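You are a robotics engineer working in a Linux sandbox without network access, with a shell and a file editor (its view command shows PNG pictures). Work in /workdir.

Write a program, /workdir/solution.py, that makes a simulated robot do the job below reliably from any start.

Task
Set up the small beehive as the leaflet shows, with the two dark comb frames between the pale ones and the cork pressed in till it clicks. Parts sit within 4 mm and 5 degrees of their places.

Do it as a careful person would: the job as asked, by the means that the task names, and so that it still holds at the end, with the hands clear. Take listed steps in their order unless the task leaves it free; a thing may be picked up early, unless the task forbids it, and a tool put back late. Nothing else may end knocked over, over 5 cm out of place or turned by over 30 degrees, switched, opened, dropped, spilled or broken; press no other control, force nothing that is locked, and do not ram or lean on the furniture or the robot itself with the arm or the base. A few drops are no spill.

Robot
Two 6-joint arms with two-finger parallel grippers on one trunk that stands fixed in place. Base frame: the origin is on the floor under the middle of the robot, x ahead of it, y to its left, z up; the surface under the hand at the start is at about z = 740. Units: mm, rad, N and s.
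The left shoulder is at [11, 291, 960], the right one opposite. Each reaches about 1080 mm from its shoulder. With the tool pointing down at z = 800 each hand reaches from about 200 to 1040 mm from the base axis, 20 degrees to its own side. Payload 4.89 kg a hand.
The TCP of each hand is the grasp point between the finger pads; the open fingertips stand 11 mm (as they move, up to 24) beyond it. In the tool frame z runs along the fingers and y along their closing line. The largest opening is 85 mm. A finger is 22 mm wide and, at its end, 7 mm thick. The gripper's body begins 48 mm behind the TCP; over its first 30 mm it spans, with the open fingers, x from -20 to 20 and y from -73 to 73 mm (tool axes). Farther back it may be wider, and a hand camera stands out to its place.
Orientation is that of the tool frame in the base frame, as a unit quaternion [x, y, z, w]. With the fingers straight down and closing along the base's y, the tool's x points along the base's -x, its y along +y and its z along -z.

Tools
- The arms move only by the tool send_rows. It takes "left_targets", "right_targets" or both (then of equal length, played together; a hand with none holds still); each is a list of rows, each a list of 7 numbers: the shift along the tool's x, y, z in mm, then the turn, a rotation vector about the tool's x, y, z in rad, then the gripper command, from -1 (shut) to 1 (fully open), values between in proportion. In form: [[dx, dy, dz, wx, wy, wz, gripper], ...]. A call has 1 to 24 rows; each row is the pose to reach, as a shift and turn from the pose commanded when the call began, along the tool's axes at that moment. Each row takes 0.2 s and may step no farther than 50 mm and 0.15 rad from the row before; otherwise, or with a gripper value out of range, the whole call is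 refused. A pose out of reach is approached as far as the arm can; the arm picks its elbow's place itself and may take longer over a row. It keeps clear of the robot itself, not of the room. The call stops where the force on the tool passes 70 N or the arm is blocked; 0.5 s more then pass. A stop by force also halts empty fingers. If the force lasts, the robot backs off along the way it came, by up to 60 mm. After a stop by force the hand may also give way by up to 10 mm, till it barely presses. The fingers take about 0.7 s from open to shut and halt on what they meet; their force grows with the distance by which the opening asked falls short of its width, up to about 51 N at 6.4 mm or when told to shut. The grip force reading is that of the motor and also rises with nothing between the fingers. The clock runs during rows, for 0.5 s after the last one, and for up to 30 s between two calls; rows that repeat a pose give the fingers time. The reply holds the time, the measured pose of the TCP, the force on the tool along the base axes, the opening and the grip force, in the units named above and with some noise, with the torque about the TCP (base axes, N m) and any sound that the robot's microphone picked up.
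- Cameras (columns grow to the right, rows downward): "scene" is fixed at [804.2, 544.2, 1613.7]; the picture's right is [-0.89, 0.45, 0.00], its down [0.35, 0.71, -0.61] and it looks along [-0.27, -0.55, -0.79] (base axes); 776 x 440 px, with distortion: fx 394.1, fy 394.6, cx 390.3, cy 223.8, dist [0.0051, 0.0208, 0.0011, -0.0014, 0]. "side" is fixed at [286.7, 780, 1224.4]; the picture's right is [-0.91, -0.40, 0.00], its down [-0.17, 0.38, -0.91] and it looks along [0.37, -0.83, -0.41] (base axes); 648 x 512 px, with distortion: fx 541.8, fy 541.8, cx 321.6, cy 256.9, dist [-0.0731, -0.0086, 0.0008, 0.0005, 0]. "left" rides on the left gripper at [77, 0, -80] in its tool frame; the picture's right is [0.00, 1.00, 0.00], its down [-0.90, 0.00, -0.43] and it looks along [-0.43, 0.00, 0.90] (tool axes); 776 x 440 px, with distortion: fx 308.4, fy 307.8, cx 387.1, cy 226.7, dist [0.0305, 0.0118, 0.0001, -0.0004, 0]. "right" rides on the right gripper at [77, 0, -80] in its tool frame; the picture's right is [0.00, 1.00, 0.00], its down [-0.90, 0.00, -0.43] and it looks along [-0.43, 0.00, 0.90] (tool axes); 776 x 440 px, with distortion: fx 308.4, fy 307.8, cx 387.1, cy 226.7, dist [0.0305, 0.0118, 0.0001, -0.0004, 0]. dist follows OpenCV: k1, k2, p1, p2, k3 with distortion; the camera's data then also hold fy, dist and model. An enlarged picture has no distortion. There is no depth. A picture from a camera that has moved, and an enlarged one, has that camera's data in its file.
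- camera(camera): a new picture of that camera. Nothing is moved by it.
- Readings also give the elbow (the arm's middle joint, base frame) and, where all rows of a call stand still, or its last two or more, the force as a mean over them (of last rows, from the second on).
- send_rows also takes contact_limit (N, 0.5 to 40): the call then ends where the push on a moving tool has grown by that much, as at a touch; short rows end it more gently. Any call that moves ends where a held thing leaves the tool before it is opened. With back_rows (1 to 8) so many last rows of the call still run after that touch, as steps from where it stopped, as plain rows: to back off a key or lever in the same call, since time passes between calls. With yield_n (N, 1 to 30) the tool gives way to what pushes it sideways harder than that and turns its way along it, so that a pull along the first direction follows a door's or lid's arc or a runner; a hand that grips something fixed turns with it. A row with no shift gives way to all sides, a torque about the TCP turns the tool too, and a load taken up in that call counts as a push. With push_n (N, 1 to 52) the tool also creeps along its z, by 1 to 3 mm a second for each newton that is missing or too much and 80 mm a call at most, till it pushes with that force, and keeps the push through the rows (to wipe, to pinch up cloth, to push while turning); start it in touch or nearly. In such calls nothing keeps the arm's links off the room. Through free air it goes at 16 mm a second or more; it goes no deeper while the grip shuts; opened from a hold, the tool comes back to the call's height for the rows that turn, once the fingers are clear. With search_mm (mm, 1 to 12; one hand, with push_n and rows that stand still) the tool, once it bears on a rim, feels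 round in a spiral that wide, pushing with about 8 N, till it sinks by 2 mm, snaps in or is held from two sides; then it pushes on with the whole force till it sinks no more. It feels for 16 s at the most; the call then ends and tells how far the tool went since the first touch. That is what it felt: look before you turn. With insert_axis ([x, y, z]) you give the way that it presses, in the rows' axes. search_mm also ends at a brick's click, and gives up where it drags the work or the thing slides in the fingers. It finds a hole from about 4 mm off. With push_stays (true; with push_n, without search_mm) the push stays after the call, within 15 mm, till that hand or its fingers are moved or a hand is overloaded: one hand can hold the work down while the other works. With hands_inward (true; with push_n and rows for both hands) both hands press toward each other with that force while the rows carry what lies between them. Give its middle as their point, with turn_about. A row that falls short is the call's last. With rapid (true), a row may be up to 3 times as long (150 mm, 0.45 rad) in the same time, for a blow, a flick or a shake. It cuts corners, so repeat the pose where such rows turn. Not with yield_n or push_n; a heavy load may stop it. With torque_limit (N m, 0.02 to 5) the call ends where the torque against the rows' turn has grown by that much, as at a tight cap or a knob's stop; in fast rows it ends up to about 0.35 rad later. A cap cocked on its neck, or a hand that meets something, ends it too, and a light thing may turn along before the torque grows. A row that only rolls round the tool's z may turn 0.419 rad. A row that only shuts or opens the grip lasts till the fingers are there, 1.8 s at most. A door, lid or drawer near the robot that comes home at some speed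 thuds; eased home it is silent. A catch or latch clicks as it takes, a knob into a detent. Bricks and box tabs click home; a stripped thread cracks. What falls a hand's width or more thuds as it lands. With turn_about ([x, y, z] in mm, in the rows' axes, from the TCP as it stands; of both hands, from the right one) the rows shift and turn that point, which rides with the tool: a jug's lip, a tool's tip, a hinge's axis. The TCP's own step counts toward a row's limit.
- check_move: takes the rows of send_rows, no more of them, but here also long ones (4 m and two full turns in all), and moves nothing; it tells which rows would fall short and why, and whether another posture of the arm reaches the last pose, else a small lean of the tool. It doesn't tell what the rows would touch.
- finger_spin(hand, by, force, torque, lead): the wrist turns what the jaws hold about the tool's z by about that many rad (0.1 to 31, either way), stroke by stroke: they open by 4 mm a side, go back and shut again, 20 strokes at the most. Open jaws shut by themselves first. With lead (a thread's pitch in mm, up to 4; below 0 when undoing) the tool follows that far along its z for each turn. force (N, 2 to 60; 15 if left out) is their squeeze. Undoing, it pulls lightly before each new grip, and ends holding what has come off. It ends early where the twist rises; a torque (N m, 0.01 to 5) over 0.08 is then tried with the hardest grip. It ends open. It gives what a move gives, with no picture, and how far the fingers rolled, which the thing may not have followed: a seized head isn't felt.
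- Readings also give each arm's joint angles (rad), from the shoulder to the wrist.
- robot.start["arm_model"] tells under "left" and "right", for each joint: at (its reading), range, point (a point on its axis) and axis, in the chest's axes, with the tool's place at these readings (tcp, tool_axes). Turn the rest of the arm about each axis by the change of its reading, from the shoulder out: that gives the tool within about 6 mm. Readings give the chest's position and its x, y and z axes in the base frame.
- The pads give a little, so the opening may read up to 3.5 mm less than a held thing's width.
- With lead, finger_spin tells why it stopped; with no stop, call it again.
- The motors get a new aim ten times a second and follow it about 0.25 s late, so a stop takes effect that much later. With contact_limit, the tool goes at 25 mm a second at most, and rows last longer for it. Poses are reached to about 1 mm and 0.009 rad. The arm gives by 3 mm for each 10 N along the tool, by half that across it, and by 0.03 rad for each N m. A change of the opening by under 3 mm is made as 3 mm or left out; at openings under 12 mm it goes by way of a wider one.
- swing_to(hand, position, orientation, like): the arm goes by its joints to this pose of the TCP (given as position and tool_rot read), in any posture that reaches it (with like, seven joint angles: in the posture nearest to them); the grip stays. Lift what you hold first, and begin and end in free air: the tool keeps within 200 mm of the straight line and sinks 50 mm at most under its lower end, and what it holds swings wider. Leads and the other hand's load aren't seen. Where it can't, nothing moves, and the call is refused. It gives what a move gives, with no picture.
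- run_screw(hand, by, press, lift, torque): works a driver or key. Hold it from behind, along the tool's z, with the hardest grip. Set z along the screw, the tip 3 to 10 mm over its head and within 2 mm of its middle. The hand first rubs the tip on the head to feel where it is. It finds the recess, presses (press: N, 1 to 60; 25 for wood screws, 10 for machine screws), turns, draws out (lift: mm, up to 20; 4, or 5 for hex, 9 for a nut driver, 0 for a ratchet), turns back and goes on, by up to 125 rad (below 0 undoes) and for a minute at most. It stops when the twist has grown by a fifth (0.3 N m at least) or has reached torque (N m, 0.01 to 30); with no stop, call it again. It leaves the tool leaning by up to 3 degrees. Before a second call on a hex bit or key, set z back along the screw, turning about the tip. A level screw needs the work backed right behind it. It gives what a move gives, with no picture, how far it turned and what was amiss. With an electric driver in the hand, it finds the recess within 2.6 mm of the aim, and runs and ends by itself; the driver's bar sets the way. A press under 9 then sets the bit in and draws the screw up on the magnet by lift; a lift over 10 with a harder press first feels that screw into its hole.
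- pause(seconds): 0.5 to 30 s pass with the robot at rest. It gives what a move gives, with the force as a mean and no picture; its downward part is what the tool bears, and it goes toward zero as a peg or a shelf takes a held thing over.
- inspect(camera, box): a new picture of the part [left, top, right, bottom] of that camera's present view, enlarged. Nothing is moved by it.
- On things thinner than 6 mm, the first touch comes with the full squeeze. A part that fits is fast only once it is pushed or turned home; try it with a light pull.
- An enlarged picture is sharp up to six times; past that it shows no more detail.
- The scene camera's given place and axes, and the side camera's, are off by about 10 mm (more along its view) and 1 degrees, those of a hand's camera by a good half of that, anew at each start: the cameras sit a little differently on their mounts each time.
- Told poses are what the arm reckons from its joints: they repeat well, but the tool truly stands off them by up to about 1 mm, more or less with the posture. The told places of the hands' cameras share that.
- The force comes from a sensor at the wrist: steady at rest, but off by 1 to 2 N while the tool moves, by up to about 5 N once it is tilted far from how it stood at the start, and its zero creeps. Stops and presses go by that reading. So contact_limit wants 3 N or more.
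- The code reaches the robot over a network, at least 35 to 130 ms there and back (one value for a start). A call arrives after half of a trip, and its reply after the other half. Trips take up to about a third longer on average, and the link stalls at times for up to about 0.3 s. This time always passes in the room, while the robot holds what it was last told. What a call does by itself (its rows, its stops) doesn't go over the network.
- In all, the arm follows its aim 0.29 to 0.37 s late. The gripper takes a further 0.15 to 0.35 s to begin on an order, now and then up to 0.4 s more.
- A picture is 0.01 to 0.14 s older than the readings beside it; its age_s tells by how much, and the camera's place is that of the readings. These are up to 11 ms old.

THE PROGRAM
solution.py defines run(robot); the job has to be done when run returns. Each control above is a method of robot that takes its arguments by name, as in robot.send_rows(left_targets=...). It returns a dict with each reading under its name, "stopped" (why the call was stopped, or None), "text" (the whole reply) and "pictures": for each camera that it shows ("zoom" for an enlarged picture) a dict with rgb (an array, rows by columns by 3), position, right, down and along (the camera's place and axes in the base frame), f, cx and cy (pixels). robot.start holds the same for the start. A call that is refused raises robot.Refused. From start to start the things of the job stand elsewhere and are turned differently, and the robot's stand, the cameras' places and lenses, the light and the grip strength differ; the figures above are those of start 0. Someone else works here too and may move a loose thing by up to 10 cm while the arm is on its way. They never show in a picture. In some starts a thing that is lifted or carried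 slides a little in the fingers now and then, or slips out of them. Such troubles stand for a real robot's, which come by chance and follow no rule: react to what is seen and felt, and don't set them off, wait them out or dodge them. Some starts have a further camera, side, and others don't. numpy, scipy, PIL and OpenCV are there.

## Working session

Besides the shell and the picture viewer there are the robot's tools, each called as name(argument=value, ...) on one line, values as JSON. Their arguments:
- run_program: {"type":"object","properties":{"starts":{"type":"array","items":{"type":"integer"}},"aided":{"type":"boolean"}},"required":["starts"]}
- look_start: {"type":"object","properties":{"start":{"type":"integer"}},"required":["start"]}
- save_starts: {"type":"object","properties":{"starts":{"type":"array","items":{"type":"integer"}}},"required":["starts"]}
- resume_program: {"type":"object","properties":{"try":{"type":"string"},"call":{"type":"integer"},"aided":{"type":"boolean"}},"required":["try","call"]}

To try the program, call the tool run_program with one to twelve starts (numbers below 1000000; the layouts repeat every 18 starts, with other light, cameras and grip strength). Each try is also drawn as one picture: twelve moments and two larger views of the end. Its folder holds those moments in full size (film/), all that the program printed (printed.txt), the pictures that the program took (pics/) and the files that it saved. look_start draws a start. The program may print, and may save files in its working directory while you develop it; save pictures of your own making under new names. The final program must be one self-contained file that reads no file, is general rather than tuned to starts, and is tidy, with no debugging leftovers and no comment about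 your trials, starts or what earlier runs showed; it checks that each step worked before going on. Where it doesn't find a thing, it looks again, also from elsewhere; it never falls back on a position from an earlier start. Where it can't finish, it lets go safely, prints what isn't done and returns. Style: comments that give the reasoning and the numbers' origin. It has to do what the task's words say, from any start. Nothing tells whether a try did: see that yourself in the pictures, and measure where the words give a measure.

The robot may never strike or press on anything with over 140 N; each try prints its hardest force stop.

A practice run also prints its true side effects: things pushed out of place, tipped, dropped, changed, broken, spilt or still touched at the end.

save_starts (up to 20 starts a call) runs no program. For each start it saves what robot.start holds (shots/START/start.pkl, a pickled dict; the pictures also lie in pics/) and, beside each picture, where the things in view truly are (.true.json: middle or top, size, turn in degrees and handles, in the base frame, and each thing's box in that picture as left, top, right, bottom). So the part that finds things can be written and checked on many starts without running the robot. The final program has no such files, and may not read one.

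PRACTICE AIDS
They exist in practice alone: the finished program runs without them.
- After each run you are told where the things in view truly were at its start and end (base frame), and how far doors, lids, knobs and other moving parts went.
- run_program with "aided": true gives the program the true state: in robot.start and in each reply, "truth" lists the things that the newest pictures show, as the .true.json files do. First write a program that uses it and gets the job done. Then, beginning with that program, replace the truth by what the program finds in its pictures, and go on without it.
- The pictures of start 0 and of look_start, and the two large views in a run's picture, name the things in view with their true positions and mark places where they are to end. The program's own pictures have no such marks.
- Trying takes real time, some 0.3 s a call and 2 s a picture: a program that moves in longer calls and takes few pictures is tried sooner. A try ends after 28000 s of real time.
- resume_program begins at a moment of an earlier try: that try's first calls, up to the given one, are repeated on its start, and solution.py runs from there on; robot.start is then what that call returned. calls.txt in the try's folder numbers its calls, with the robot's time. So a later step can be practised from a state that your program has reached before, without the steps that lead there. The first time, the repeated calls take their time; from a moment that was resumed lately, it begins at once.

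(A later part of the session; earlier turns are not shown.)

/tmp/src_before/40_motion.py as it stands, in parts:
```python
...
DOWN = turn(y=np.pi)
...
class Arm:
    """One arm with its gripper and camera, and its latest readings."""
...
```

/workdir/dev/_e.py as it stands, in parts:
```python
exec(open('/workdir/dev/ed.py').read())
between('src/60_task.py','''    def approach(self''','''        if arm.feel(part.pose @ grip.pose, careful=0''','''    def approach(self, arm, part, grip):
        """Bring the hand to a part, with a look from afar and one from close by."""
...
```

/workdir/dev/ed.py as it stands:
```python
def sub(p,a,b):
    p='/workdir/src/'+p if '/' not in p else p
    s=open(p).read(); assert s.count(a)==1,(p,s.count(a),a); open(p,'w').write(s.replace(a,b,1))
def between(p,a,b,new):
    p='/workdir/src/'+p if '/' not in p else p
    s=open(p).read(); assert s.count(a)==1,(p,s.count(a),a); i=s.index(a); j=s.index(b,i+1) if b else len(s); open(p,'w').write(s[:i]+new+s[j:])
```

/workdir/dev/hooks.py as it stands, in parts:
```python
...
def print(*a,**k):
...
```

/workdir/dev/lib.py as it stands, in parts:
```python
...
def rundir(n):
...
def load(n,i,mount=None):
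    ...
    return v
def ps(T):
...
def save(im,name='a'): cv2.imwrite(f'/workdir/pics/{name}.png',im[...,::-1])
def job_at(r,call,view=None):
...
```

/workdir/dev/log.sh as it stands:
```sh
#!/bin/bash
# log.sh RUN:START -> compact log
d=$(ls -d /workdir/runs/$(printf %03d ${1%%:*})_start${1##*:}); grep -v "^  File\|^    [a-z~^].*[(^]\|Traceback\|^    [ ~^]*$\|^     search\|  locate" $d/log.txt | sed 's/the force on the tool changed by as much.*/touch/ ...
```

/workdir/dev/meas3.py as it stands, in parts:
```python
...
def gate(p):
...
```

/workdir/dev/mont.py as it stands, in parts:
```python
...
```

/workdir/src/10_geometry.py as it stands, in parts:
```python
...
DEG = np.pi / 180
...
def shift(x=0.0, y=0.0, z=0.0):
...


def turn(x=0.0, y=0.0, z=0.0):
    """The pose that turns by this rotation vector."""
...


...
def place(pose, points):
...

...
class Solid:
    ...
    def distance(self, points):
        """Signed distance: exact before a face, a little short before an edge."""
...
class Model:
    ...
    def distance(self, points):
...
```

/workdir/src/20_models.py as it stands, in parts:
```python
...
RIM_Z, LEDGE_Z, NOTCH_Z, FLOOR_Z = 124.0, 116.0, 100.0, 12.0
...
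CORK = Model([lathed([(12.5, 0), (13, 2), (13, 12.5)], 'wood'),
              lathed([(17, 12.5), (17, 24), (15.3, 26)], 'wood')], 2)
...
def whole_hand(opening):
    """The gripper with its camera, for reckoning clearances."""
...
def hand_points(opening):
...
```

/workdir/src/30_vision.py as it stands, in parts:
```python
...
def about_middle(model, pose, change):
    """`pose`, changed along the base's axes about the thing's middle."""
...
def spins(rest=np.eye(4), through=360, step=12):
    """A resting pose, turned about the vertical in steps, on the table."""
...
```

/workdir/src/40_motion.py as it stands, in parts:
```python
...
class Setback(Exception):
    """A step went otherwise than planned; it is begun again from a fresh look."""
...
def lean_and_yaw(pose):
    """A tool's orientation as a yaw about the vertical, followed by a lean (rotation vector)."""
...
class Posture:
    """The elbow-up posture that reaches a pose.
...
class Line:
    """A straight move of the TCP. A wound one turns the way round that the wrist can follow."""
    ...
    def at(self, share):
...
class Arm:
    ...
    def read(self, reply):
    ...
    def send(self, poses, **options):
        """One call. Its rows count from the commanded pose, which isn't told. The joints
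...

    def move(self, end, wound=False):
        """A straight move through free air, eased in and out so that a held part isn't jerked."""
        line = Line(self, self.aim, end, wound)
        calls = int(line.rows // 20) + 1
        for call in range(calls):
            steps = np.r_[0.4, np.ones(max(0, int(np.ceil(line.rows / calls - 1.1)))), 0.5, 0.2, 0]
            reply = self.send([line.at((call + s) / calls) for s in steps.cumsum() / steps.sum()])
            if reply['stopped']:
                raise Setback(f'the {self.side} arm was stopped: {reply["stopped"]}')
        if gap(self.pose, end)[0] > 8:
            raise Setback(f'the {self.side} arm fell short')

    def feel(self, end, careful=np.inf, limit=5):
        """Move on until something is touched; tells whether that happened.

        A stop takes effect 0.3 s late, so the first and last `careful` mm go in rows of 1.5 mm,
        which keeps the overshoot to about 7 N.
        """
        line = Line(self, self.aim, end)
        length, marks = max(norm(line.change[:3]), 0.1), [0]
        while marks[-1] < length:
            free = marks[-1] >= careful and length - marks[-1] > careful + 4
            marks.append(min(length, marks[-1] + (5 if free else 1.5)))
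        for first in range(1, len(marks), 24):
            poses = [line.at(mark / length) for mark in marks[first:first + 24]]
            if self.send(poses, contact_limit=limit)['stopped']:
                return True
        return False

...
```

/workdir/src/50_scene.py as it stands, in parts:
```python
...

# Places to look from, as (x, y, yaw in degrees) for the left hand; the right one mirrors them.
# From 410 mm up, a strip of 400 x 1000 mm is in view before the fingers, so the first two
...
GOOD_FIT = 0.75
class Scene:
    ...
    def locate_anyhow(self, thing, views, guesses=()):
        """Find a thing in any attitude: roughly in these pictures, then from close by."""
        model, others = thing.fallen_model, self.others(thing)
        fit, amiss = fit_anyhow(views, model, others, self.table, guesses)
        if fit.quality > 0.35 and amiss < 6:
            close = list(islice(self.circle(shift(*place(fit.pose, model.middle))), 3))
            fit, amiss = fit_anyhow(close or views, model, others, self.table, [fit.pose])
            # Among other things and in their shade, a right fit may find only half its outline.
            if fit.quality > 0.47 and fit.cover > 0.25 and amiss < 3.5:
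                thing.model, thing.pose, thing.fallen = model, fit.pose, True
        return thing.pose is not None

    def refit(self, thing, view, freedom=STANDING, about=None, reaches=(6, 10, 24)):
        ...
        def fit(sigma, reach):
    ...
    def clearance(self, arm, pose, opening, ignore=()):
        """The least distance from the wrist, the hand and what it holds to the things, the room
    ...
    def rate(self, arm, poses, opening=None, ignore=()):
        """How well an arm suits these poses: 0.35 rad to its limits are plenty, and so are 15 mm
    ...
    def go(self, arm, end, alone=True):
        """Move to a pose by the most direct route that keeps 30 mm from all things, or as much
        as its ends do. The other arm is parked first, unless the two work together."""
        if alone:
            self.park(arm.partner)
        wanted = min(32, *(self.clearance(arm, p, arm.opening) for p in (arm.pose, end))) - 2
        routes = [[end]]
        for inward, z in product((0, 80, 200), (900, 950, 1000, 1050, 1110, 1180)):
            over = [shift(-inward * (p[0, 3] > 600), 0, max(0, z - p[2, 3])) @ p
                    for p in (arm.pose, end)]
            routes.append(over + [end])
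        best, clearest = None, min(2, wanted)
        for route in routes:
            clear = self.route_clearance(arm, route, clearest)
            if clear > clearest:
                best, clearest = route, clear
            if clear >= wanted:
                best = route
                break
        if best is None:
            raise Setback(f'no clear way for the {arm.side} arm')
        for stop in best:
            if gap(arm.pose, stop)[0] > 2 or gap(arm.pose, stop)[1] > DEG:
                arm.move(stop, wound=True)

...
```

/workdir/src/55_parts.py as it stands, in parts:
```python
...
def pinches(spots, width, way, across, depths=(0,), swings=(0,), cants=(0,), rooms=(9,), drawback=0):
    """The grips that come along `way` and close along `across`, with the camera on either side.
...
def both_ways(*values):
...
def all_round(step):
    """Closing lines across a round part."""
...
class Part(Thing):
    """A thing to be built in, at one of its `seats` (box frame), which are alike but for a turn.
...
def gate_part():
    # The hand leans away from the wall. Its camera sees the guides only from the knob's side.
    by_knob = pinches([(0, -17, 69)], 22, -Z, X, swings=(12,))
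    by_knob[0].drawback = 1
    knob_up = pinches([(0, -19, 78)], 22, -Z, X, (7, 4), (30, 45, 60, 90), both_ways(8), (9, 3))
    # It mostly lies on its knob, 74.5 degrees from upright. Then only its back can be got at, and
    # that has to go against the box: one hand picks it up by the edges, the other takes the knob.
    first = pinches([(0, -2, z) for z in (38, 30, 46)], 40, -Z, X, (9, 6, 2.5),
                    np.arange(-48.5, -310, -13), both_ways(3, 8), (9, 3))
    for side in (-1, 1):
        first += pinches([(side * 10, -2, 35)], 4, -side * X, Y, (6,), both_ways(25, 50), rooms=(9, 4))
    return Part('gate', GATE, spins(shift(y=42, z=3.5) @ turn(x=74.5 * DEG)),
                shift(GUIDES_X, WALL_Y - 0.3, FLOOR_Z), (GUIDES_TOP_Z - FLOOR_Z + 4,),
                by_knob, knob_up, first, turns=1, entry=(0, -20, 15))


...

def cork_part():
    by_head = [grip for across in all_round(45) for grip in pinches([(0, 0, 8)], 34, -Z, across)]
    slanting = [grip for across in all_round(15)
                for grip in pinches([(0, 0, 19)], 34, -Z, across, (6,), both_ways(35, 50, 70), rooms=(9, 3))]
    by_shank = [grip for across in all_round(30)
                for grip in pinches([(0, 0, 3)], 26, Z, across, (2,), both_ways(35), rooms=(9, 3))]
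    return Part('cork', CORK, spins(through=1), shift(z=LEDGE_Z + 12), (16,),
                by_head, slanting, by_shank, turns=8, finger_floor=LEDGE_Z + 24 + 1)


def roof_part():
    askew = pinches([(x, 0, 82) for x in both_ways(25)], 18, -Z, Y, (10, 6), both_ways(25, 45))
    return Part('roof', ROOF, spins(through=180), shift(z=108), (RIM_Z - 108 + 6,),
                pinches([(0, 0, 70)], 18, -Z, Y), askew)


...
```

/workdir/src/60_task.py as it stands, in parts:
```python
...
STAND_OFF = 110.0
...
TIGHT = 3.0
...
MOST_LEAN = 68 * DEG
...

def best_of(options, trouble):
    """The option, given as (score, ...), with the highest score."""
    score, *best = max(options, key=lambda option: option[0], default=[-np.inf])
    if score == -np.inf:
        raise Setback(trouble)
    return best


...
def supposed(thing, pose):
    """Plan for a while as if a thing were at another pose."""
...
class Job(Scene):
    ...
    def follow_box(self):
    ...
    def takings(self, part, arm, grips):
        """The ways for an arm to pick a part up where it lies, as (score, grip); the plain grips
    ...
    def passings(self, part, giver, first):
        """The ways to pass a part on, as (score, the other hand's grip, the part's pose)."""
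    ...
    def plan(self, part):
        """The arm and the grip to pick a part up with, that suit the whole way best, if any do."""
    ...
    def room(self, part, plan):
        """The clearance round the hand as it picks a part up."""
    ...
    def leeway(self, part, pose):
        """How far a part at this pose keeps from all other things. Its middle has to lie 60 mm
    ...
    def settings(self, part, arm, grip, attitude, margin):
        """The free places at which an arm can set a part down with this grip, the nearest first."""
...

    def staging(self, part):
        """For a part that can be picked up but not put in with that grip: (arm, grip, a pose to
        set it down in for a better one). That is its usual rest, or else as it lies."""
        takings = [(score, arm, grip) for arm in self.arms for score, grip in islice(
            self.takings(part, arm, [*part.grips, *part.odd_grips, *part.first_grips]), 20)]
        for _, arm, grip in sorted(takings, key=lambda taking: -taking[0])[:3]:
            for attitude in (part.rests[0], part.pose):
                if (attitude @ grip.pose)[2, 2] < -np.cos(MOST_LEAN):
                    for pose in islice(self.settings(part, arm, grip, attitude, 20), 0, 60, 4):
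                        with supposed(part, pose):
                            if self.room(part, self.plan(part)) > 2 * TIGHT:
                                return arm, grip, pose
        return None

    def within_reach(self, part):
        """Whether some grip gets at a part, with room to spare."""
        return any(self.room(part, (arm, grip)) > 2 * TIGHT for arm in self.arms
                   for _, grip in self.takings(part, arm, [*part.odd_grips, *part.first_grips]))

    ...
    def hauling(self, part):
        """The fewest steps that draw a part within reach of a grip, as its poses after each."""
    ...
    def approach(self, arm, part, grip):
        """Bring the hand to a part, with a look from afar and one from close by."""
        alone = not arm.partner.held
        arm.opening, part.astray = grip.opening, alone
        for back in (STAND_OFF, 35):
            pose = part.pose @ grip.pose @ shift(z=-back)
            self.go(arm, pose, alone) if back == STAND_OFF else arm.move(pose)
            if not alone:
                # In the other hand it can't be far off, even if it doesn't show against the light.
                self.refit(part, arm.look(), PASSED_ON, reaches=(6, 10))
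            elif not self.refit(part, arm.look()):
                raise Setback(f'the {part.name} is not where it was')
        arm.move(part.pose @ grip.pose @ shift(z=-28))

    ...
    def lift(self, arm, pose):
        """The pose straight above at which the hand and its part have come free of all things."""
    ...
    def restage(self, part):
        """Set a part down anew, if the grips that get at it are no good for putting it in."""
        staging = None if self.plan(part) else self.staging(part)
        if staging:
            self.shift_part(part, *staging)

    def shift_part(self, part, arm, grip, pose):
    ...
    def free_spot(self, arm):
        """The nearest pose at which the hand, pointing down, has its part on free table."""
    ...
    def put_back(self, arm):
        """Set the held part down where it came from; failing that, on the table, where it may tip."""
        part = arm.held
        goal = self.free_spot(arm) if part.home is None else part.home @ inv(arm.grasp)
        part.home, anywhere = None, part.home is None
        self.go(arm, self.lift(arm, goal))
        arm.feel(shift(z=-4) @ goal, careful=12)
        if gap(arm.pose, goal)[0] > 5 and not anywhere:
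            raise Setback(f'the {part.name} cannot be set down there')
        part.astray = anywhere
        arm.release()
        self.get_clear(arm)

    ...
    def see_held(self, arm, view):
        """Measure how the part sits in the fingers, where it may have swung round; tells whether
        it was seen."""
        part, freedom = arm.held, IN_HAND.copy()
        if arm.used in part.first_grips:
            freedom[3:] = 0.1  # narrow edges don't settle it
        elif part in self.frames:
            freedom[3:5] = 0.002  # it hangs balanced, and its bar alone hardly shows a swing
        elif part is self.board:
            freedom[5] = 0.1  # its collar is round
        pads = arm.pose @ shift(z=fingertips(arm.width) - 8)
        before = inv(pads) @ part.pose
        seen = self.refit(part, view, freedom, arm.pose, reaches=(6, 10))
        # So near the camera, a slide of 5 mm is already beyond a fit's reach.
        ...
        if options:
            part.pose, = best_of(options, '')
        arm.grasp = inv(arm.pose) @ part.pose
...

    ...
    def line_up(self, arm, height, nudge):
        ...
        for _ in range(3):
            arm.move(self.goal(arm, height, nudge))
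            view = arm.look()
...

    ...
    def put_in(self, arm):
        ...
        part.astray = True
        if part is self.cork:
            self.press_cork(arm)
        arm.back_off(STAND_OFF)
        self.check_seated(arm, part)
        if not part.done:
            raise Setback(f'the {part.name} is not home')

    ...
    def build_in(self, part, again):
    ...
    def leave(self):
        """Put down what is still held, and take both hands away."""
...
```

```bash
cd /workdir && dev/log.sh 34:11 170 | awk '/TEST DROP cork/,/FAILED cork/' | grep -v "go \(left\|right\)" | awk '/^     v[0-9]+ CORK/{c[$1]++; if(c[$1]>2) next} {print}' | head -60
```

```text
Setback: TEST DROP cork at [567. 175. 931.].
[337 t1016] recover cork
[340 t1022] find_again cork
[346 t1028] locate_anyhow cork  
   ANYHOW [114, 115, 116] q0.95 c0.77 a1.4 [539.  28. 759.] tilt 68 ('cork', array([0.6, 1.3, 2.5]), 69)
   ANYHOW [117, 118, 119] q0.88 c0.71 a1.0 [539.  28. 757.] tilt 68 ('cork', array([0.8, 0.9, 1. ]), 69)
[352 t1057] fetch cork
   plan cork None
[352 t1057] haul cork
   plan cork None
[352 t1057] make_room cork
   plan cork ('left', 'odd', '(-8.1,14.1,24.9 h-60.0 t73.7,-127.7)', 34, 52, np.float64(0.0), 'lean', 22, 'room', np.float64(26.0))
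   plan roof ('left', 'plain', '(0.0,0.0,94.4 h0.0 t180.0,0.0)', 18, 36, np.float64(0.0), 'lean', 0, 'room', 40)
[352 t1057] shift_part roof left  (462.8,209.7,740.4 h55.0 t-0.1,-0.1)
[352 t1057] close_in left roof 
[352 t1057] approach left roof 
     v120 ROOF q0.93 n207 c0.71 moved 2.9mm 0.6deg (460.2,180.1,741.4 h84.4 t-0.1,-0.1)
     v121 ROOF q0.90 n178 c0.62 moved 0.2mm 0.0deg (460.2,180.0,741.6 h84.4 t-0.1,-0.0)
     v121 ROOF q0.90 n178 c0.62 moved 0.2mm 0.0deg (460.2,180.0,741.6 h84.4 t-0.1,-0.0)
     v121 ROOF q0.90 n178 c0.62 moved 0.2mm 0.0deg (460.2,180.0,741.6 h84.4 t-0.1,-0.0)
     v121 ROOF q0.90 n178 c0.62 moved 0.2mm 0.0deg (460.2,180.0,741.6 h84.4 t-0.1,-0.0)
     #358 left {'cl': 6} rows 7 asked [-0.01  0.09 27.92] at [460.6, 180.3, 836.1] F [1.2, -1.6, 0.5] T [0.25, 0.16, 0.02] w 36.3   
   taken, width 18.2
     v122 ROOF q0.94 n123 c0.43 moved 0.9mm 0.2deg (460.4,180.4,806.5 h84.3 t-0.0,0.1)
     grasp [ 0.05  0.59 94.72] axis tilt [-0.23  0.02] width 18.2
[361 t1092] put_back left
     #363 left {'cl': 5} rows 24 asked [ 0.25 -0.24 67.5 ] at [462.2, 210.5, 836.1] F [0.6, -2.0, -1.8] T [0.37, -0.04, 0.01] w 18.2 STOP stopped in row 24 (left hand): t
   plan cork ('left', 'odd', '(-8.1,14.1,24.9 h-60.0 t73.7,-127.7)', 34, 52, np.float64(0.0), 'lean', 22, 'room', np.float64(25.7))
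[366 t1105] close_in left cork 
[366 t1105] approach left cork 
     v123 CORK q1.00 n62 c1.00 moved 0.8mm 0.3deg (550.0,23.0,751.5 h-116.2 t-25.3,-63.6)
     v124 CORK q0.96 n55 c0.96 moved 0.3mm 0.2deg (550.0,22.8,751.6 h-116.4 t-25.5,-63.6)
     #372 left {'cl': 6} rows 7 asked [ 0.19 -0.22 27.94] at [536.7, 35.4, 775.0] F [1.5, -1.9, 0.4] T [0.3, 0.16, -0.11] w 52.5   
   taken, width 33.3
     v125 CORK q0.69 n22 c0.44 moved 1.1mm 0.1deg (549.3,23.3,802.6 h-116.5 t-25.6,-63.6)
     v125 CORK q0.66 n19 c0.40 moved 1.1mm 0.1deg (549.3,23.3,802.7 h-116.5 t-25.7,-63.6)
     grasp [-16.75   0.29  23.26] axis tilt [53.89  0.21] width 33.3  vs seat [111.77  89.85 -65.2 ] [  36.67  -79.47 -121.99]
[375 t1121] put_in left
[375 t1121] bring left
     v126 CORK q0.52 n16 c0.33 moved 0.9mm 0.5deg (482.4,-103.3,913.8 h-111.8 t-0.5,-0.2)
     v126 CORK q0.22 n8 c0.17 moved 9.6mm 1.2deg (485.7,-102.2,922.0 h-111.7 t-0.1,0.9)
     grasp [-16.75   0.29  23.26] axis tilt [53.89  0.21] width 33.3  vs seat [-0.25  0.18 45.7 ] [0.23 0.04 0.27]
Setback: the cork does not sit in the fingers as it did.
[379 t1128] recover cork
[380 t1131] put_back left
     #384 left {'cl': 5} rows 24 asked [ 0.13 -0.01 88.5 ] at [597.4, 15.6, 781.3] F [1.3, -1.9, 0.0] T [0.28, 0.17, 0.0] w 33.3   
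     #385 left {'cl': 5} rows 7 asked [-0.04  0.19 10.42] at [597.1, 15.6, 775.6] F [1.8, -2.1, 1.4] T [0.31, 0.21, -0.01] w 33.3 STOP stopped in row 7 (left hand): touch
[389 t1152] find_again cork
[395 t1159] locate_anyhow cork  
   ANYHOW [127, 128, 129] q0.99 c0.99 a0.6 [603.  18. 757.] tilt 69 ('cork', array([ 0.6, -0. ,  0.7]), 69)
   ANYHOW [130, 131, 132] q0.98 c0.98 a0.7 [603.  18. 757.] tilt 69 ('cork', array([0.7, 0.1, 0.8]), 69)
[401 t1175] fetch cork
   plan cork ('right', 'odd', '(11.5,11.5,24.9 h-135.0 t-104.3,-104.3)', 34, 52, np.float64(0.0), 'lean', 7, 'room', np.float64(15.7))
[401 t1175] close_in right cork 
[401 t1175] approach right cork 
     v133 CORK q0.97 n60 c0.97 moved 0.9mm 0.2deg (614.0,19.1,751.8 h-59.1 t-9.2,-68.8)
     v134 CORK q0.95 n55 c0.95 moved 0.3mm 0.2deg (614.0,19.0,752.0 h-58.9 t-9.0,-68.9)
     #409 right {'cl': 6} rows 7 asked [-0.13 -0.03 27.83] at [596.2, 19.4, 776.2] F [-0.6, 0.3, 0.6] T [-0.05, -0.07, 0.03] w 52.1   
   taken, width 33.3
     v135 CORK q0.69 n24 c0.45 moved 0.5mm 0.9deg (613.4,19.0,817.3 h-59.7 t-9.4,-69.7)
```

```bash
cd /workdir && cat > /tmp/e.py <<'E'
exec(open('/workdir/dev/ed.py').read())
between('55_parts.py','def cork_part():','def roof_part():','''def cork_part():
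    by_head, askew, by_rim = [], [], []
    for across in all_round(15):
        by_head += pinches([(0, 0, 8)], 34, -Z, across)
        askew += pinches([(0, 0, 19)], 34, -Z, across, (6,), both_ways(20), rooms=(9, 3))
        # On its side or its head, it is passed on: the two pairs of fingers cross on its rim.
        by_rim += pinches([(0, 0, 19)], 34, -Z, across, (6, 0), both_ways(55, 70, 90, 125, 145)[1:],
                          rooms=(9, 3))
    return Part('cork', CORK, spins(through=1), shift(z=LEDGE_Z + 12), (16,),
                by_head, askew, by_rim, turns=8, finger_floor=LEDGE_Z + 24 + 1)


''')
sub('55_parts.py',"(30, 45, 60, 90), both_ways(8), (9, 3))","(30, 45, 60, 90), rooms=(9, 3))")
E
python3 /tmp/e.py; ls runs/034_start11/state*; cat > /tmp/a.py <<'E'
exec(open('/workdir/dev/lib.py').read())
J=job_at('34:11',401); p=J.cork; J.gate.pose=None
def show():
    t0=time.time(); r=J.plan(p); print('plan',round(time.time()-t0),'s',end=' ')
    if r:
        arm,g=r; print(arm.side,'plain' if g in p.grips else 'odd' if g in p.odd_grips else 'first','swing',np.arccos(-g.pose[2,2])/DEG,'lean',np.arccos(-(p.pose@g.pose)[2,2])/DEG,'room',J.room(p,r),g.drawback)
        if g in p.first_grips:
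            s,second,pose=max(J.passings(p,arm,g),key=lambda o:o[0])
            print(s,'cross',second.pose[:3,1]@g.pose[:3,1],[whole_hand(34).distance(place(inv(g.pose)@second.pose,hand_points(w))).min() for w in (52,34)],(pose@g.pose)[:3,2],(pose@second.pose)[:3,2])
    else: print(None, [len(list(J.takings(p,a,p.first_grips))) for a in J.arms])
show()
p.pose=shift(603,18,766)@turn(x=np.pi); show()
p.pose=shift(603,18,740); show()
E
python3 /tmp/a.py
```

```text
runs/034_start11/state024.pkl
runs/034_start11/state033.pkl
runs/034_start11/state137.pkl
runs/034_start11/state162.pkl
runs/034_start11/state200.pkl
runs/034_start11/state216.pkl
runs/034_start11/state235.pkl
runs/034_start11/state244.pkl
runs/034_start11/state260.pkl
runs/034_start11/state270.pkl
runs/034_start11/state279.pkl
runs/034_start11/state288.pkl
runs/034_start11/state305.pkl
runs/034_start11/state315.pkl
runs/034_start11/state325.pkl
runs/034_start11/state335.pkl
runs/034_start11/state352.pkl
runs/034_start11/state375.pkl
runs/034_start11/state401.pkl
runs/034_start11/state412.pkl
runs/034_start11/state443.pkl
runs/034_start11/state454.pkl
runs/034_start11/state473.pkl
runs/034_start11/state482.pkl
runs/034_start11/state499.pkl
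runs/034_start11/state508.pkl
plan 9 s left first swing 90.0 lean 22.272653736562493 room 30.803420028628466 0.0
4.176100428363414 cross -1.0146536357569526e-17 [np.float64(6.0), np.float64(6.0)] [-0.   -0.71 -0.71] [ 0.    0.71 -0.71]
plan 0 s None [0, 0]
plan 2 s left plain swing 0.0 lean 0.0 room 20.8388095467823 0.0
```

```bash
cd /workdir && sed -i 's/across, (6, 0), both_ways(55/across, (6, -2.5), both_ways(55/' src/55_parts.py && python3 /tmp/a.py; dev/log.sh 34:16 170 | awk '/TEST DROP gate/,/FAILED gate/' | grep -v "go \(left\|right\)" | awk '/^     v[0-9]+ [A-Z]/{c[$1$2]++; if(c[$1$2]>1) next} {print}' | head -50
```

```text
plan 9 s left first swing 90.0 lean 22.272653736562493 room 30.803420028628466 0.0
4.176100428363414 cross -1.0146536357569526e-17 [np.float64(6.0), np.float64(6.0)] [-0.   -0.71 -0.71] [ 0.    0.71 -0.71]
plan 7 s left first swing 145.0 lean 34.999999999999986 room 28.964499597292786 0.2125
4.340372191887417 cross -1.6154953286272014e-16 [np.float64(5.999999999999993), np.float64(5.999999999999993)] [ 0.5  -0.87 -0.04] [-0.42  0.73 -0.54]
plan 2 s left plain swing 0.0 lean 0.0 room 20.8388095467823 0.0
Setback: TEST DROP gate at [835. -56. 895.].
[106 t324] recover gate
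[109 t330] find_again gate
[116 t347] locate_anyhow gate  
   ANYHOW [34, 35, 36] q0.96 c0.96 a0.5 [ 823. -100.  752.] tilt 91 ('entrance gate', array([-0. , -0.4,  0.6]), 90)
   ANYHOW [37, 38, 39] q0.90 c0.88 a0.2 [ 823. -100.  752.] tilt 90 ('entrance gate', array([-0.4,  0.5,  0.9]), 90)
[123 t372] fetch gate
   plan gate None
[123 t372] haul gate
   plan gate None
[123 t372] make_room gate
   plan gate None
[123 t372] restage gate
   plan gate None
   plan gate None
   plan gate ('right', 'odd', '(-2.4,-33.8,86.5 h-90.0 t6.0,149.8)', 22, 40, np.float64(0.4), 'lean', 31, 'room', np.float64(7.1))
[123 t372] shift_part gate right  (839.3,-58.7,740.8 h157.9 t83.5,-34.6)
[123 t372] close_in right gate 
[123 t372] approach right gate 
     v40 GATE q0.99 n158 c0.99 moved 1.0mm 0.1deg (864.2,-116.4,741.6 h67.8 t-34.6,-83.4)
     v41 GATE q0.99 n155 c0.99 moved 0.9mm 0.1deg (864.0,-116.5,740.7 h67.9 t-34.4,-83.4)
     #130 right {'cl': 6} rows 8 asked [-0.21  0.   28.13] at [791.8, -86.9, 776.4] F [0.3, -0.9, -0.5] T [0.13, 0.05, 0.01] w 40.0   
   taken, width 22.0
     v42 GATE q0.93 n97 c0.62 moved 0.9mm 0.4deg (863.8,-116.5,790.1 h67.8 t-34.2,-83.1)
     grasp [77.63 -0.14 37.17] axis tilt [-57.29  -0.02] width 22.0
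[133 t406] put_back right
     #138 right {'cl': 5} rows 22 asked [-0.98 -0.74 53.92] at [808.7, -130.6, 777.1] F [0.8, -0.2, 2.0] T [0.03, 0.11, 0.0] w 22.0 STOP stopped in row 22 (right hand): t
   plan gate ('right', 'odd', '(-2.4,-33.8,86.5 h-90.0 t6.0,149.8)', 22, 40, np.float64(0.4), 'lean', 31, 'room', np.float64(7.3))
[142 t434] close_in right gate 
[142 t434] approach right gate 
     v43 GATE q0.93 n161 c0.93 moved 1.1mm 0.3deg (837.8,-59.1,741.2 h158.1 t83.7,-34.2)
     v44 GATE q0.88 n144 c0.88 moved 0.7mm 0.2deg (838.3,-58.9,740.9 h158.0 t83.5,-34.3)
     #148 right {'cl': 6} rows 8 asked [ 0.07  0.13 28.07] at [807.4, -140.5, 774.2] F [1.5, -2.6, 1.0] T [0.24, 0.19, 0.14] w 40.9   
   taken, width 22.9
     v45 GATE q0.94 n100 c0.67 moved 3.5mm 2.2deg (834.7,-57.2,805.4 h159.9 t85.2,-30.6)
     grasp [59.26  4.57 73.27] axis tilt [-49.92  -2.17] width 22.9
[151 t448] put_in right
[151 t448] bring right
     v46 GATE q0.87 n94 c0.63 moved 0.7mm 0.8deg (517.8,-50.4,828.8 h-88.9 t-0.1,1.1)
     grasp [58.9   4.18 73.67] axis tilt [-50.32  -2.06] width 22.9  vs seat [ -0.02 -19.41  76.63] [-0.85 -0.13  0.  ]
     v46 BOX q0.95 n151 c0.60 moved 1.1mm 0.4deg (617.6,-92.1,739.2 h-88.9 t-0.3,0.2)
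[156 t460] lower right 62.0 0
[156 t460] line_up right 62.0 [0 0]
     v47 GATE q0.85 n92 c0.61 moved 0.3mm 0.2deg (537.2,-50.2,812.8 h-89.0 t-0.1,0.2)
     grasp [59.01  3.98 73.56] axis tilt [-50.28  -1.99] width 22.9  vs seat [-0.09 -0.54 61.54] [ 0.01  0.21 -0.06]
     v47 BOX q0.88 n141 c0.56 moved 0.1mm 0.1deg (617.7,-92.2,739.2 h-89.0 t-0.4,0.1)
     #159 right {'cl': 5} rows 24 asked [56.01  2.48 30.87] at [501.8, -47.7, 871.7] F [-1.3, -2.6, -5.2] T [0.16, -0.34, 0.53] w 22.9 STOP stopped in row 14 (right hand)
[159 t467] line_up right 62.0 [0 0]
     v48 GATE q0.82 n88 c0.59 moved 0.7mm 0.5deg (537.2,-50.6,814.0 h-89.4 t-0.4,0.7)
     grasp [59.    3.77 72.93] axis tilt [-50.53  -1.94] width 22.9  vs seat [ 0.41 -0.58 62.92] [-0.59 -0.03 -0.43]
```

```bash
cd /workdir && cat > /tmp/e.py <<'E'
exec(open('/workdir/dev/ed.py').read())
# guarded moves
sub('40_motion.py','''    def move(self, end, wound=False):
        """A straight move through free air, eased in and out so that a held part isn't jerked."""
''','''    def move(self, end, wound=False, **options):
        """A straight move through free air, eased in and out so that a held part isn't jerked."""
''')
sub('40_motion.py',"""            reply = self.send([line.at((call + s) / calls) for s in steps.cumsum() / steps.sum()])
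""","""            shares = (call + steps.cumsum() / steps.sum()) / calls
            reply = self.send([line.at(share) for share in shares], **options)
""")
sub('40_motion.py','''    def feel(self, end, careful=np.inf, limit=5):
''','''    def sidle(self, end):
        """A slow move close by other things, which ends at any touch."""
        self.move(end, contact_limit=10)

    def feel(self, end, careful=np.inf, limit=5):
''')
sub('60_task.py',"if back == STAND_OFF else arm.move(pose)","if back == STAND_OFF else arm.sidle(pose)")
sub('60_task.py',"        arm.move(part.pose @ grip.pose @ shift(z=-28))","        arm.sidle(part.pose @ grip.pose @ shift(z=-28))")
sub('60_task.py',"            arm.move(self.goal(arm, height, nudge))","            arm.sidle(self.goal(arm, height, nudge))")
# staging
between('60_task.py','    def staging(self, part):','    def within_reach','''    def stagings(self, part):
        """For a part that can be picked up but not put in with that grip, the ways to set it down
        for a better one, in its usual rest or else as it lies: (the room then, arm, grip, pose)."""
        takings = [(score, arm, grip) for arm in self.arms for score, grip in islice(
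            self.takings(part, arm, [*part.grips, *part.odd_grips, *part.first_grips]), 20)]
        for _, arm, grip in sorted(takings, key=lambda taking: -taking[0])[:3]:
            for attitude in (part.rests[0], part.pose):
                if (attitude @ grip.pose)[2, 2] < -np.cos(MOST_LEAN):
                    for pose in islice(self.settings(part, arm, grip, attitude, 20), 0, 100, 7):
                        with supposed(part, pose):
                            room = self.room(part, self.plan(part))
                        if room > 2 * TIGHT:
                            yield room, arm, grip, pose

''')
sub('60_task.py',"""        staging = None if self.plan(part) else self.staging(part)
        if staging:
            self.shift_part(part, *staging)
""","""        stagings = [] if self.plan(part) else list(islice(self.stagings(part), 5))
        if stagings:
            self.shift_part(part, *best_of(stagings))
""")
sub('60_task.py',"def best_of(options, trouble):","def best_of(options, trouble='there is no way'):")
sub('60_task.py',"best_of(options, '')","best_of(options)")
sub('60_task.py',"""        goal = self.free_spot(arm) if part.home is None else part.home @ inv(arm.grasp)
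        part.home, anywhere = None, part.home is None
""","""        goal, part.home = None if part.home is None else part.home @ inv(arm.grasp), None
        anywhere = goal is None or self.rate(arm, [goal], arm.width + 4, [part]) == -np.inf
        goal = self.free_spot(arm) if anywhere else goal
""")
sub('50_scene.py',"""        if fit.quality > 0.35 and amiss < 6:
""","""        if fit.quality > 0.35 and amiss < 8:
""")
sub('50_scene.py',"""            # Among other things and in their shade, a right fit may find only half its outline.
            if fit.quality > 0.47 and fit.cover > 0.25 and amiss < 3.5:
""","""            # Among other things and in their shade, a right fit may find only half its outline.
            # One that is beyond doubt may reach into a neighbour, which was then pushed aside.
            sure = fit.quality > GOOD_FIT and fit.cover > 0.5
            if fit.quality > 0.47 and fit.cover > 0.25 and amiss < (8 if sure else 3.5):
""")
# cork in the fingers
sub('60_task.py',"""        if arm.used in part.first_grips:
            freedom[3:] = 0.1  # narrow edges don't settle it
""","""        if part is self.cork:
            freedom[4] = 0.02  # it is too light to swing
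        elif arm.used in part.first_grips:
            freedom[3:] = 0.1  # narrow edges don't settle it
""")
E
python3 /tmp/e.py; dev/log.sh 34:11 170 | awk '/^\[270/,/FAILED gate/'; cat > /tmp/a.py <<'E'
exec(open('/workdir/dev/lib.py').read())
import copy as _c
old={}
S=pickle.load(open(rundir('34:11')+'/state270.pkl','rb'))
J=job_at('34:11',260); p=J.gate
arm,g=J.plan(p); print(arm.side,ps(g.pose),J.room(p,(arm,g)))
arm.held,arm.used,arm.grasp,arm.width,arm.opening=p,g,inv(g.pose),22,0
arm.pose=J.lift(arm,p.pose@g.pose); end=J.box.pose@p.entry@p.seats[0]@g.pose
for T in (arm.pose,end): P=Posture(arm,T); print(T[:3,3],T[:3,2],P.spare,P.roll,P.yaw,J.clearance(arm,T,0))
for z in (900,1000,1100):
    a,b=[shift(z=max(0,z-T[2,3]))@T for T in (arm.pose,end)]; L=Line(arm,a,b,True)
    print(z,[(round(Posture(arm,L.at(s)).spare,2),round(J.clearance(arm,L.at(s),0))) for s in np.linspace(0,1,11)])
E
python3 /tmp/a.py | sed 's/np.float64//g'
```

```text
[270 t863] put_in left
[270 t863] bring left
[270 t863] go left (390.3,-211.9,917.4 h66.9 t-60.5,-143.6)
Setback: no clear way for the left arm.
[270 t863] recover gate
[272 t868] put_back left
[272 t868] go left (677.1,-30.4,782.9 h-102.7 t-44.6,10.7)
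Setback: no clear way for the left arm.
FAILED gate
left (0.0,-36.5,88.1 h90.0 t-0.0,-155.9) 7.742682474419439
[746.44 -79.   871.28] [ 0.45 -0.24 -0.86] 1.2762976858399808 -0.0590509081750627 -0.5290722440906759 25.94883498707526
[ 390.46 -212.48  917.04] [ 0.33  0.8  -0.5 ] 0.27324167973227154 -0.5066076971163896 -1.9554119374400338 19.000000000000114
900 [((1.26), 32), ((1.25), 40), ((1.12), 40), ((1.0), 29), ((0.9), 6), ((0.81), -2), ((0.74), -3), ((0.69), -1), ((0.67), -3), ((0.57), -1), ((0.27), 19)]
1000 [((1.17), 40), ((1.17), 40), ((1.12), 40), ((1.0), 40), ((0.9), 40), ((0.81), 40), ((0.74), 40), ((0.69), 40), ((0.61), 40), ((0.38), 40), ((-0.13), 40)]
1100 [((1.01), 40), ((1.0), 40), ((0.98), 40), ((0.93), 40), ((0.87), 40), ((0.79), 40), ((0.67), 40), ((0.51), 40), ((0.26), 40), ((-0.17), 40), ((-0.3), 40)]
```

```bash
cd /workdir && cat > /tmp/e.py <<'E'
exec(open('/workdir/dev/ed.py').read())
between('50_scene.py','        routes = [[end]]\n','        best, clearest','''        routes = [[end]] + [[raised(arm.pose, *detour), raised(end, *detour), end] for detour in DETOURS]
''')
sub('50_scene.py','''# Places to look from,''','''def raised(pose, slant, inward, z):
    """A waypoint over a pose. It keeps only a share (`slant`) of the tool's lean and, far out,
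    lies nearer to the robot, as the arm may reach no farther up otherwise."""
    (x, y, height), (lean, yaw) = pose[:3, 3], lean_and_yaw(pose)
    return shift(x - inward * (x > 600), y, max(z, height)) @ turn(*slant * lean) @ turn(z=yaw) @ DOWN


DETOURS = list(product((1, 0), (0, 80, 200), (900, 950, 1000, 1050, 1110, 1180)))
# Places to look from,''')
E
python3 /tmp/e.py; cat >> /tmp/a.py <<'E'
Arm.move=lambda s,e,**k:print('move',ps(e))
J.go(arm,end)
J=job_at('34:7',51); p=J.feeder; r=J.plan(p); print(r and (r[0].side,ps(r[1].pose),r[1] in p.first_grips)); print(J.within_reach(p),[ps(x) for x in J.hauling(p)])
J=job_at('34:16',123); t0=time.time(); print([(round(s[0]),s[1].side,ps(s[3])) for s in islice(J.stagings(J.gate),5)],time.time()-t0)
E
python3 /tmp/a.py | sed 's/np.float64//g' | tail -7; cat dev/t_plan.py
```

```text
1100 [((1.01), 40), ((1.0), 40), ((0.98), 40), ((0.93), 40), ((0.87), 40), ((0.79), 40), ((0.67), 40), ((0.51), 40), ((0.26), 40), ((-0.17), 40), ((-0.3), 40)]
move (746.4,-79.0,1000.0 h149.7 t155.4,-90.9)
move (390.5,-212.5,1000.0 h68.0 t67.5,166.8)
move (390.5,-212.5,917.0 h68.1 t58.4,144.5)
None
False ['(370.6,-71.6,760.3 h95.9 t87.3,-23.8)']
[(38, 'right', '(858.5,-143.2,740.8 h7.9 t-89.6,-11.8)'), (37, 'right', '(844.4,-44.3,740.8 h-172.1 t89.6,11.8)'), (9, 'right', '(878.6,-51.3,740.8 h127.9 t55.0,-71.7)'), (37, 'right', '(817.3,-112.6,740.8 h-22.1 t-83.5,34.6)'), (15, 'right', '(849.5,-104.4,740.8 h37.9 t-71.7,-55.0)')] 3.6153321266174316
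exec(open('/workdir/dev/lib.py').read())
import os
seen=set()
for d in sorted(glob.glob('/workdir/runs/0*_start*'),reverse=True):
    st=sorted(glob.glob(d+'/state*.pkl')); s=int(d.split('start')[1]); r=int(os.path.basename(d)[:3])
    if not st or s%18 in seen or (len(sys.argv)>1 and str(s%18) not in sys.argv[1:]): continue
    try: J=job_at(f'{r}:{s}',int(st[0][-7:-4]))
    except Exception as e: continue
    if any(p.done for p in J.parts): continue
    seen.add(s%18); out=[]
    for p in J.parts:
        t=time.time()
        if p.pose is None: out.append('NONE'); continue
        try:
            pl=J.plan(p)
            if J.room(p,pl)<TIGHT:
                for b in (J.roof,J.board,J.feeder):
                    if not b.done and b is not p and norm(b.middle-p.middle)<b.model.radius+150:
                        q=J.clearing(p,b)
                        if q is not None: out.append(f'[{b.name} by {(q-b.pose)[:2,3]}]'); b.pose=q; pl=J.plan(p); break
            if pl is None: raise Setback('')
            a,g=pl; pick=p.pose@g.pose
            out.append(f"{a.side[0]}{'' if g in p.grips else 'O' if g in p.odd_grips else 'F'}"+(f"(d{g.drawback:.2f} l{np.arccos(-pick[2,2])/DEG:.0f} c{J.clearance(a,pick,g.opening,[p,a.partner]):.0f} {time.time()-t:.0f}s)" if g not in p.grips else ''))
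            p.seat=p.seats[0]
        except Setback as e: out.append('FAIL:'+p.name); p.seat=p.seats[0]
        p.done=True; J.follow_box()
    print(s%18,f'table x {J.table.corners[:,0].min():.0f}..{J.table.corners[:,0].max():.0f} y {J.table.corners[:,1].min():.0f}..{J.table.corners[:,1].max():.0f}',*out)
```

```bash
cd /workdir && cat > dev/t_dry.py <<'E'
exec(open('/workdir/dev/lib.py').read())
import os,types,multiprocessing as mp
def _send(s,poses,**o):
    s.pose=s.aim=poses[-1]
    if Posture(s,s.pose).spare<-0.05: raise Setback('out of reach')
    if s.held: s.held.pose=s.pose@s.grasp
    else: s.width=s.opening
    s.heard='snap'; return {'stopped':None}
def _take(s,t,w): s.opening=0; s.width=w; s.held,s.grasp,s.held_width=t,inv(s.pose)@t.pose,w
def _feel(s,end,careful=0,limit=0):
    if s.held: end=shift(z=4)@end if s.held.finger_floor==0 else end
    s.send([end]); return limit==4
def _seated(J,arm,part):
    sides=[arm.pose@shift(y=side) for side in (-80,80)]; J.go(arm,max(sides,key=lambda pose:J.rate(arm,[pose],arm.width)))
    part.done=True; part.astray=False; part.model=part.usual_model; J.follow_box()
Arm.send,Arm.take,Arm.feel=_send,_take,_feel; Arm.look=lambda s:s.view; Job.check_seated=_seated
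Scene.refit=lambda *a,**k:types.SimpleNamespace(quality=1,support=100)
def one(a):
    (r,s,c),seed=a; J=job_at(f'{r}:{s}',c); out=[]; rng=np.random.default_rng(seed*100+s); t0=time.time()
    for p in J.parts:
        if seed and p not in J.frames:
            for _ in range(50):
                an=rng.uniform(0,7); q=about_middle(p.model,p.pose,shift(*(rng.uniform(40,100)*np.array([np.cos(an),np.sin(an)])))@turn(z=rng.uniform(-.5,.5)))
                if J.leeway(p,q)>8: p.pose=q; break
        try:
            pl=J.plan(p); tag=(pl[0].side[0]+('' if pl[1] in p.grips else 'O' if pl[1] in p.odd_grips else 'F')) if pl else 'None'
            out.append(tag+(f'({J.room(p,pl):.0f})' if J.room(p,pl)<5 else '')); J.build_in(p,False)
        except Setback as e: out.append(f'FAIL {p.name}: {e}'); break
    else: J.leave()
    return f'{s%18} ({r}:{s}) seed {seed} {time.time()-t0:.0f}s '+' '.join(out)
L={}
for d in sorted(glob.glob('/workdir/runs/0*_start*'),reverse=True):
    st=sorted(glob.glob(d+'/state*.pkl')); s=int(d.split('start')[1]); r=int(os.path.basename(d)[:3])
    if not st or s%18 in L: continue
    S=pickle.load(open(st[0],'rb'))
    if any(t.get('done') or t['pose'] is None for t in S['things'].values()): continue
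    L[s%18]=(r,s,int(st[0][-7:-4]))
if __name__=='__main__':
    print(sorted(L))
    with mp.get_context('fork').Pool(2) as p:
        for x in p.imap(one,[(L[k],int(seed)) for seed in sys.argv[1:] for k in sorted(L)]): print(x,flush=True)
E
OMP_NUM_THREADS=1 OPENBLAS_NUM_THREADS=1 timeout 570 python3 dev/t_dry.py 0
```

```text
[0, 1, 2, 3, 4, 5, 6, 7, 8, 9, 10, 11, 12, 13, 14, 15, 16, 17]
0 (18:0) seed 0 15s r r r r r lF r l l
1 (33:109) seed 0 12s r r r r l lF r l l
2 (33:110) seed 0 16s r r r r l lF r l l
3 (33:111) seed 0 15s r r r r r lF r l l
4 (29:4) seed 0 11s r r r r r lF r l l
5 (22:5) seed 0 15s r r r r r rF r l r
6 (29:6) seed 0 15s r r r r l lF r l l
7 (34:7) seed 0 16s r r r r r lF r l l
8 (16:26) seed 0 12s r r r r l lF r l l
9 (19:9) seed 0 17s r r r r r lF r l r
10 (34:10) seed 0 12s r r r r r lF l l l
11 (34:11) seed 0 16s r r r r r lF r l l
12 (25:102) seed 0 15s r r r r r lF(3) r l l
13 (25:103) seed 0 28s r r r r l None(0) r l l
14 (28:104) seed 0 16s r r r r l lF r l l
15 (28:105) seed 0 13s r r r r l lF r l l
16 (34:16) seed 0 15s r r r r l rF r l l
17 (28:107) seed 0 16s r r r r l lF r l r
```

```bash
cd /workdir && (OMP_NUM_THREADS=1 OPENBLAS_NUM_THREADS=1 timeout 3000 python3 dev/t_dry.py 1 2 3 4 > /tmp/dry.txt 2>&1; grep -c . /tmp/dry.txt; grep "FAIL\|None\|O\|[0-9])  *[lr]\|Error" /tmp/dry.txt | cut -c1-170)
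```

```text
73
10 (34:10) seed 1 13s r r r r lO lF l l l
13 (25:103) seed 1 15s r r r r l rF(4) r l l
15 (28:105) seed 1 7s r r r r l l(4) r l l
9 (19:9) seed 2 16s r r r r r lF rO l r
13 (25:103) seed 2 15s r r r r l rF(5) r l l
14 (28:104) seed 2 24s r r r r r rF(2) r l l
15 (28:105) seed 2 39s r r r r l lF(3) r l l
9 (19:9) seed 3 17s r r r r r lF rO l r
17 (28:107) seed 3 17s r r r r l lF(5) r l r
9 (19:9) seed 4 17s r r r r r lF rO l r
13 (25:103) seed 4 19s r r r r l rF(3) r l l
16 (34:16) seed 4 19s r r r r l None(0) FAIL gate: no arm can take the gate as it lies
```

```bash
cd /workdir && cat > /tmp/a.py <<'E'
import sys; sys.argv=['x']
src=open('/workdir/dev/t_dry.py').read().replace("if __name__=='__main__'","if 0").replace("return f'{s%18}","return J,f'{s%18}")
exec(src)
J,s=one((L[16],4)); print(s); p=J.gate
im=np.full((1000,900,3),255,np.uint8)
for t in J.things:
    for so in t.model.solids:
        P=place(t.pose,so.corners); cv2.polylines(im,[cv2.convexHull(np.int32(np.c_[450-P[:,1],1200-P[:,0]]))],True,(255,0,0) if t is p else (0,0,0),1)
save(im[100:850])
print(J.leeway(p,p.pose),[len(list(J.takings(p,a,p.first_grips))) for a in J.arms])
E
python3 /tmp/a.py
```

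```text
16 (34:16) seed 4 18s r r r r l None(0) FAIL gate: no arm can take the gate as it lies
25.443541697822525 [0, 0]
```

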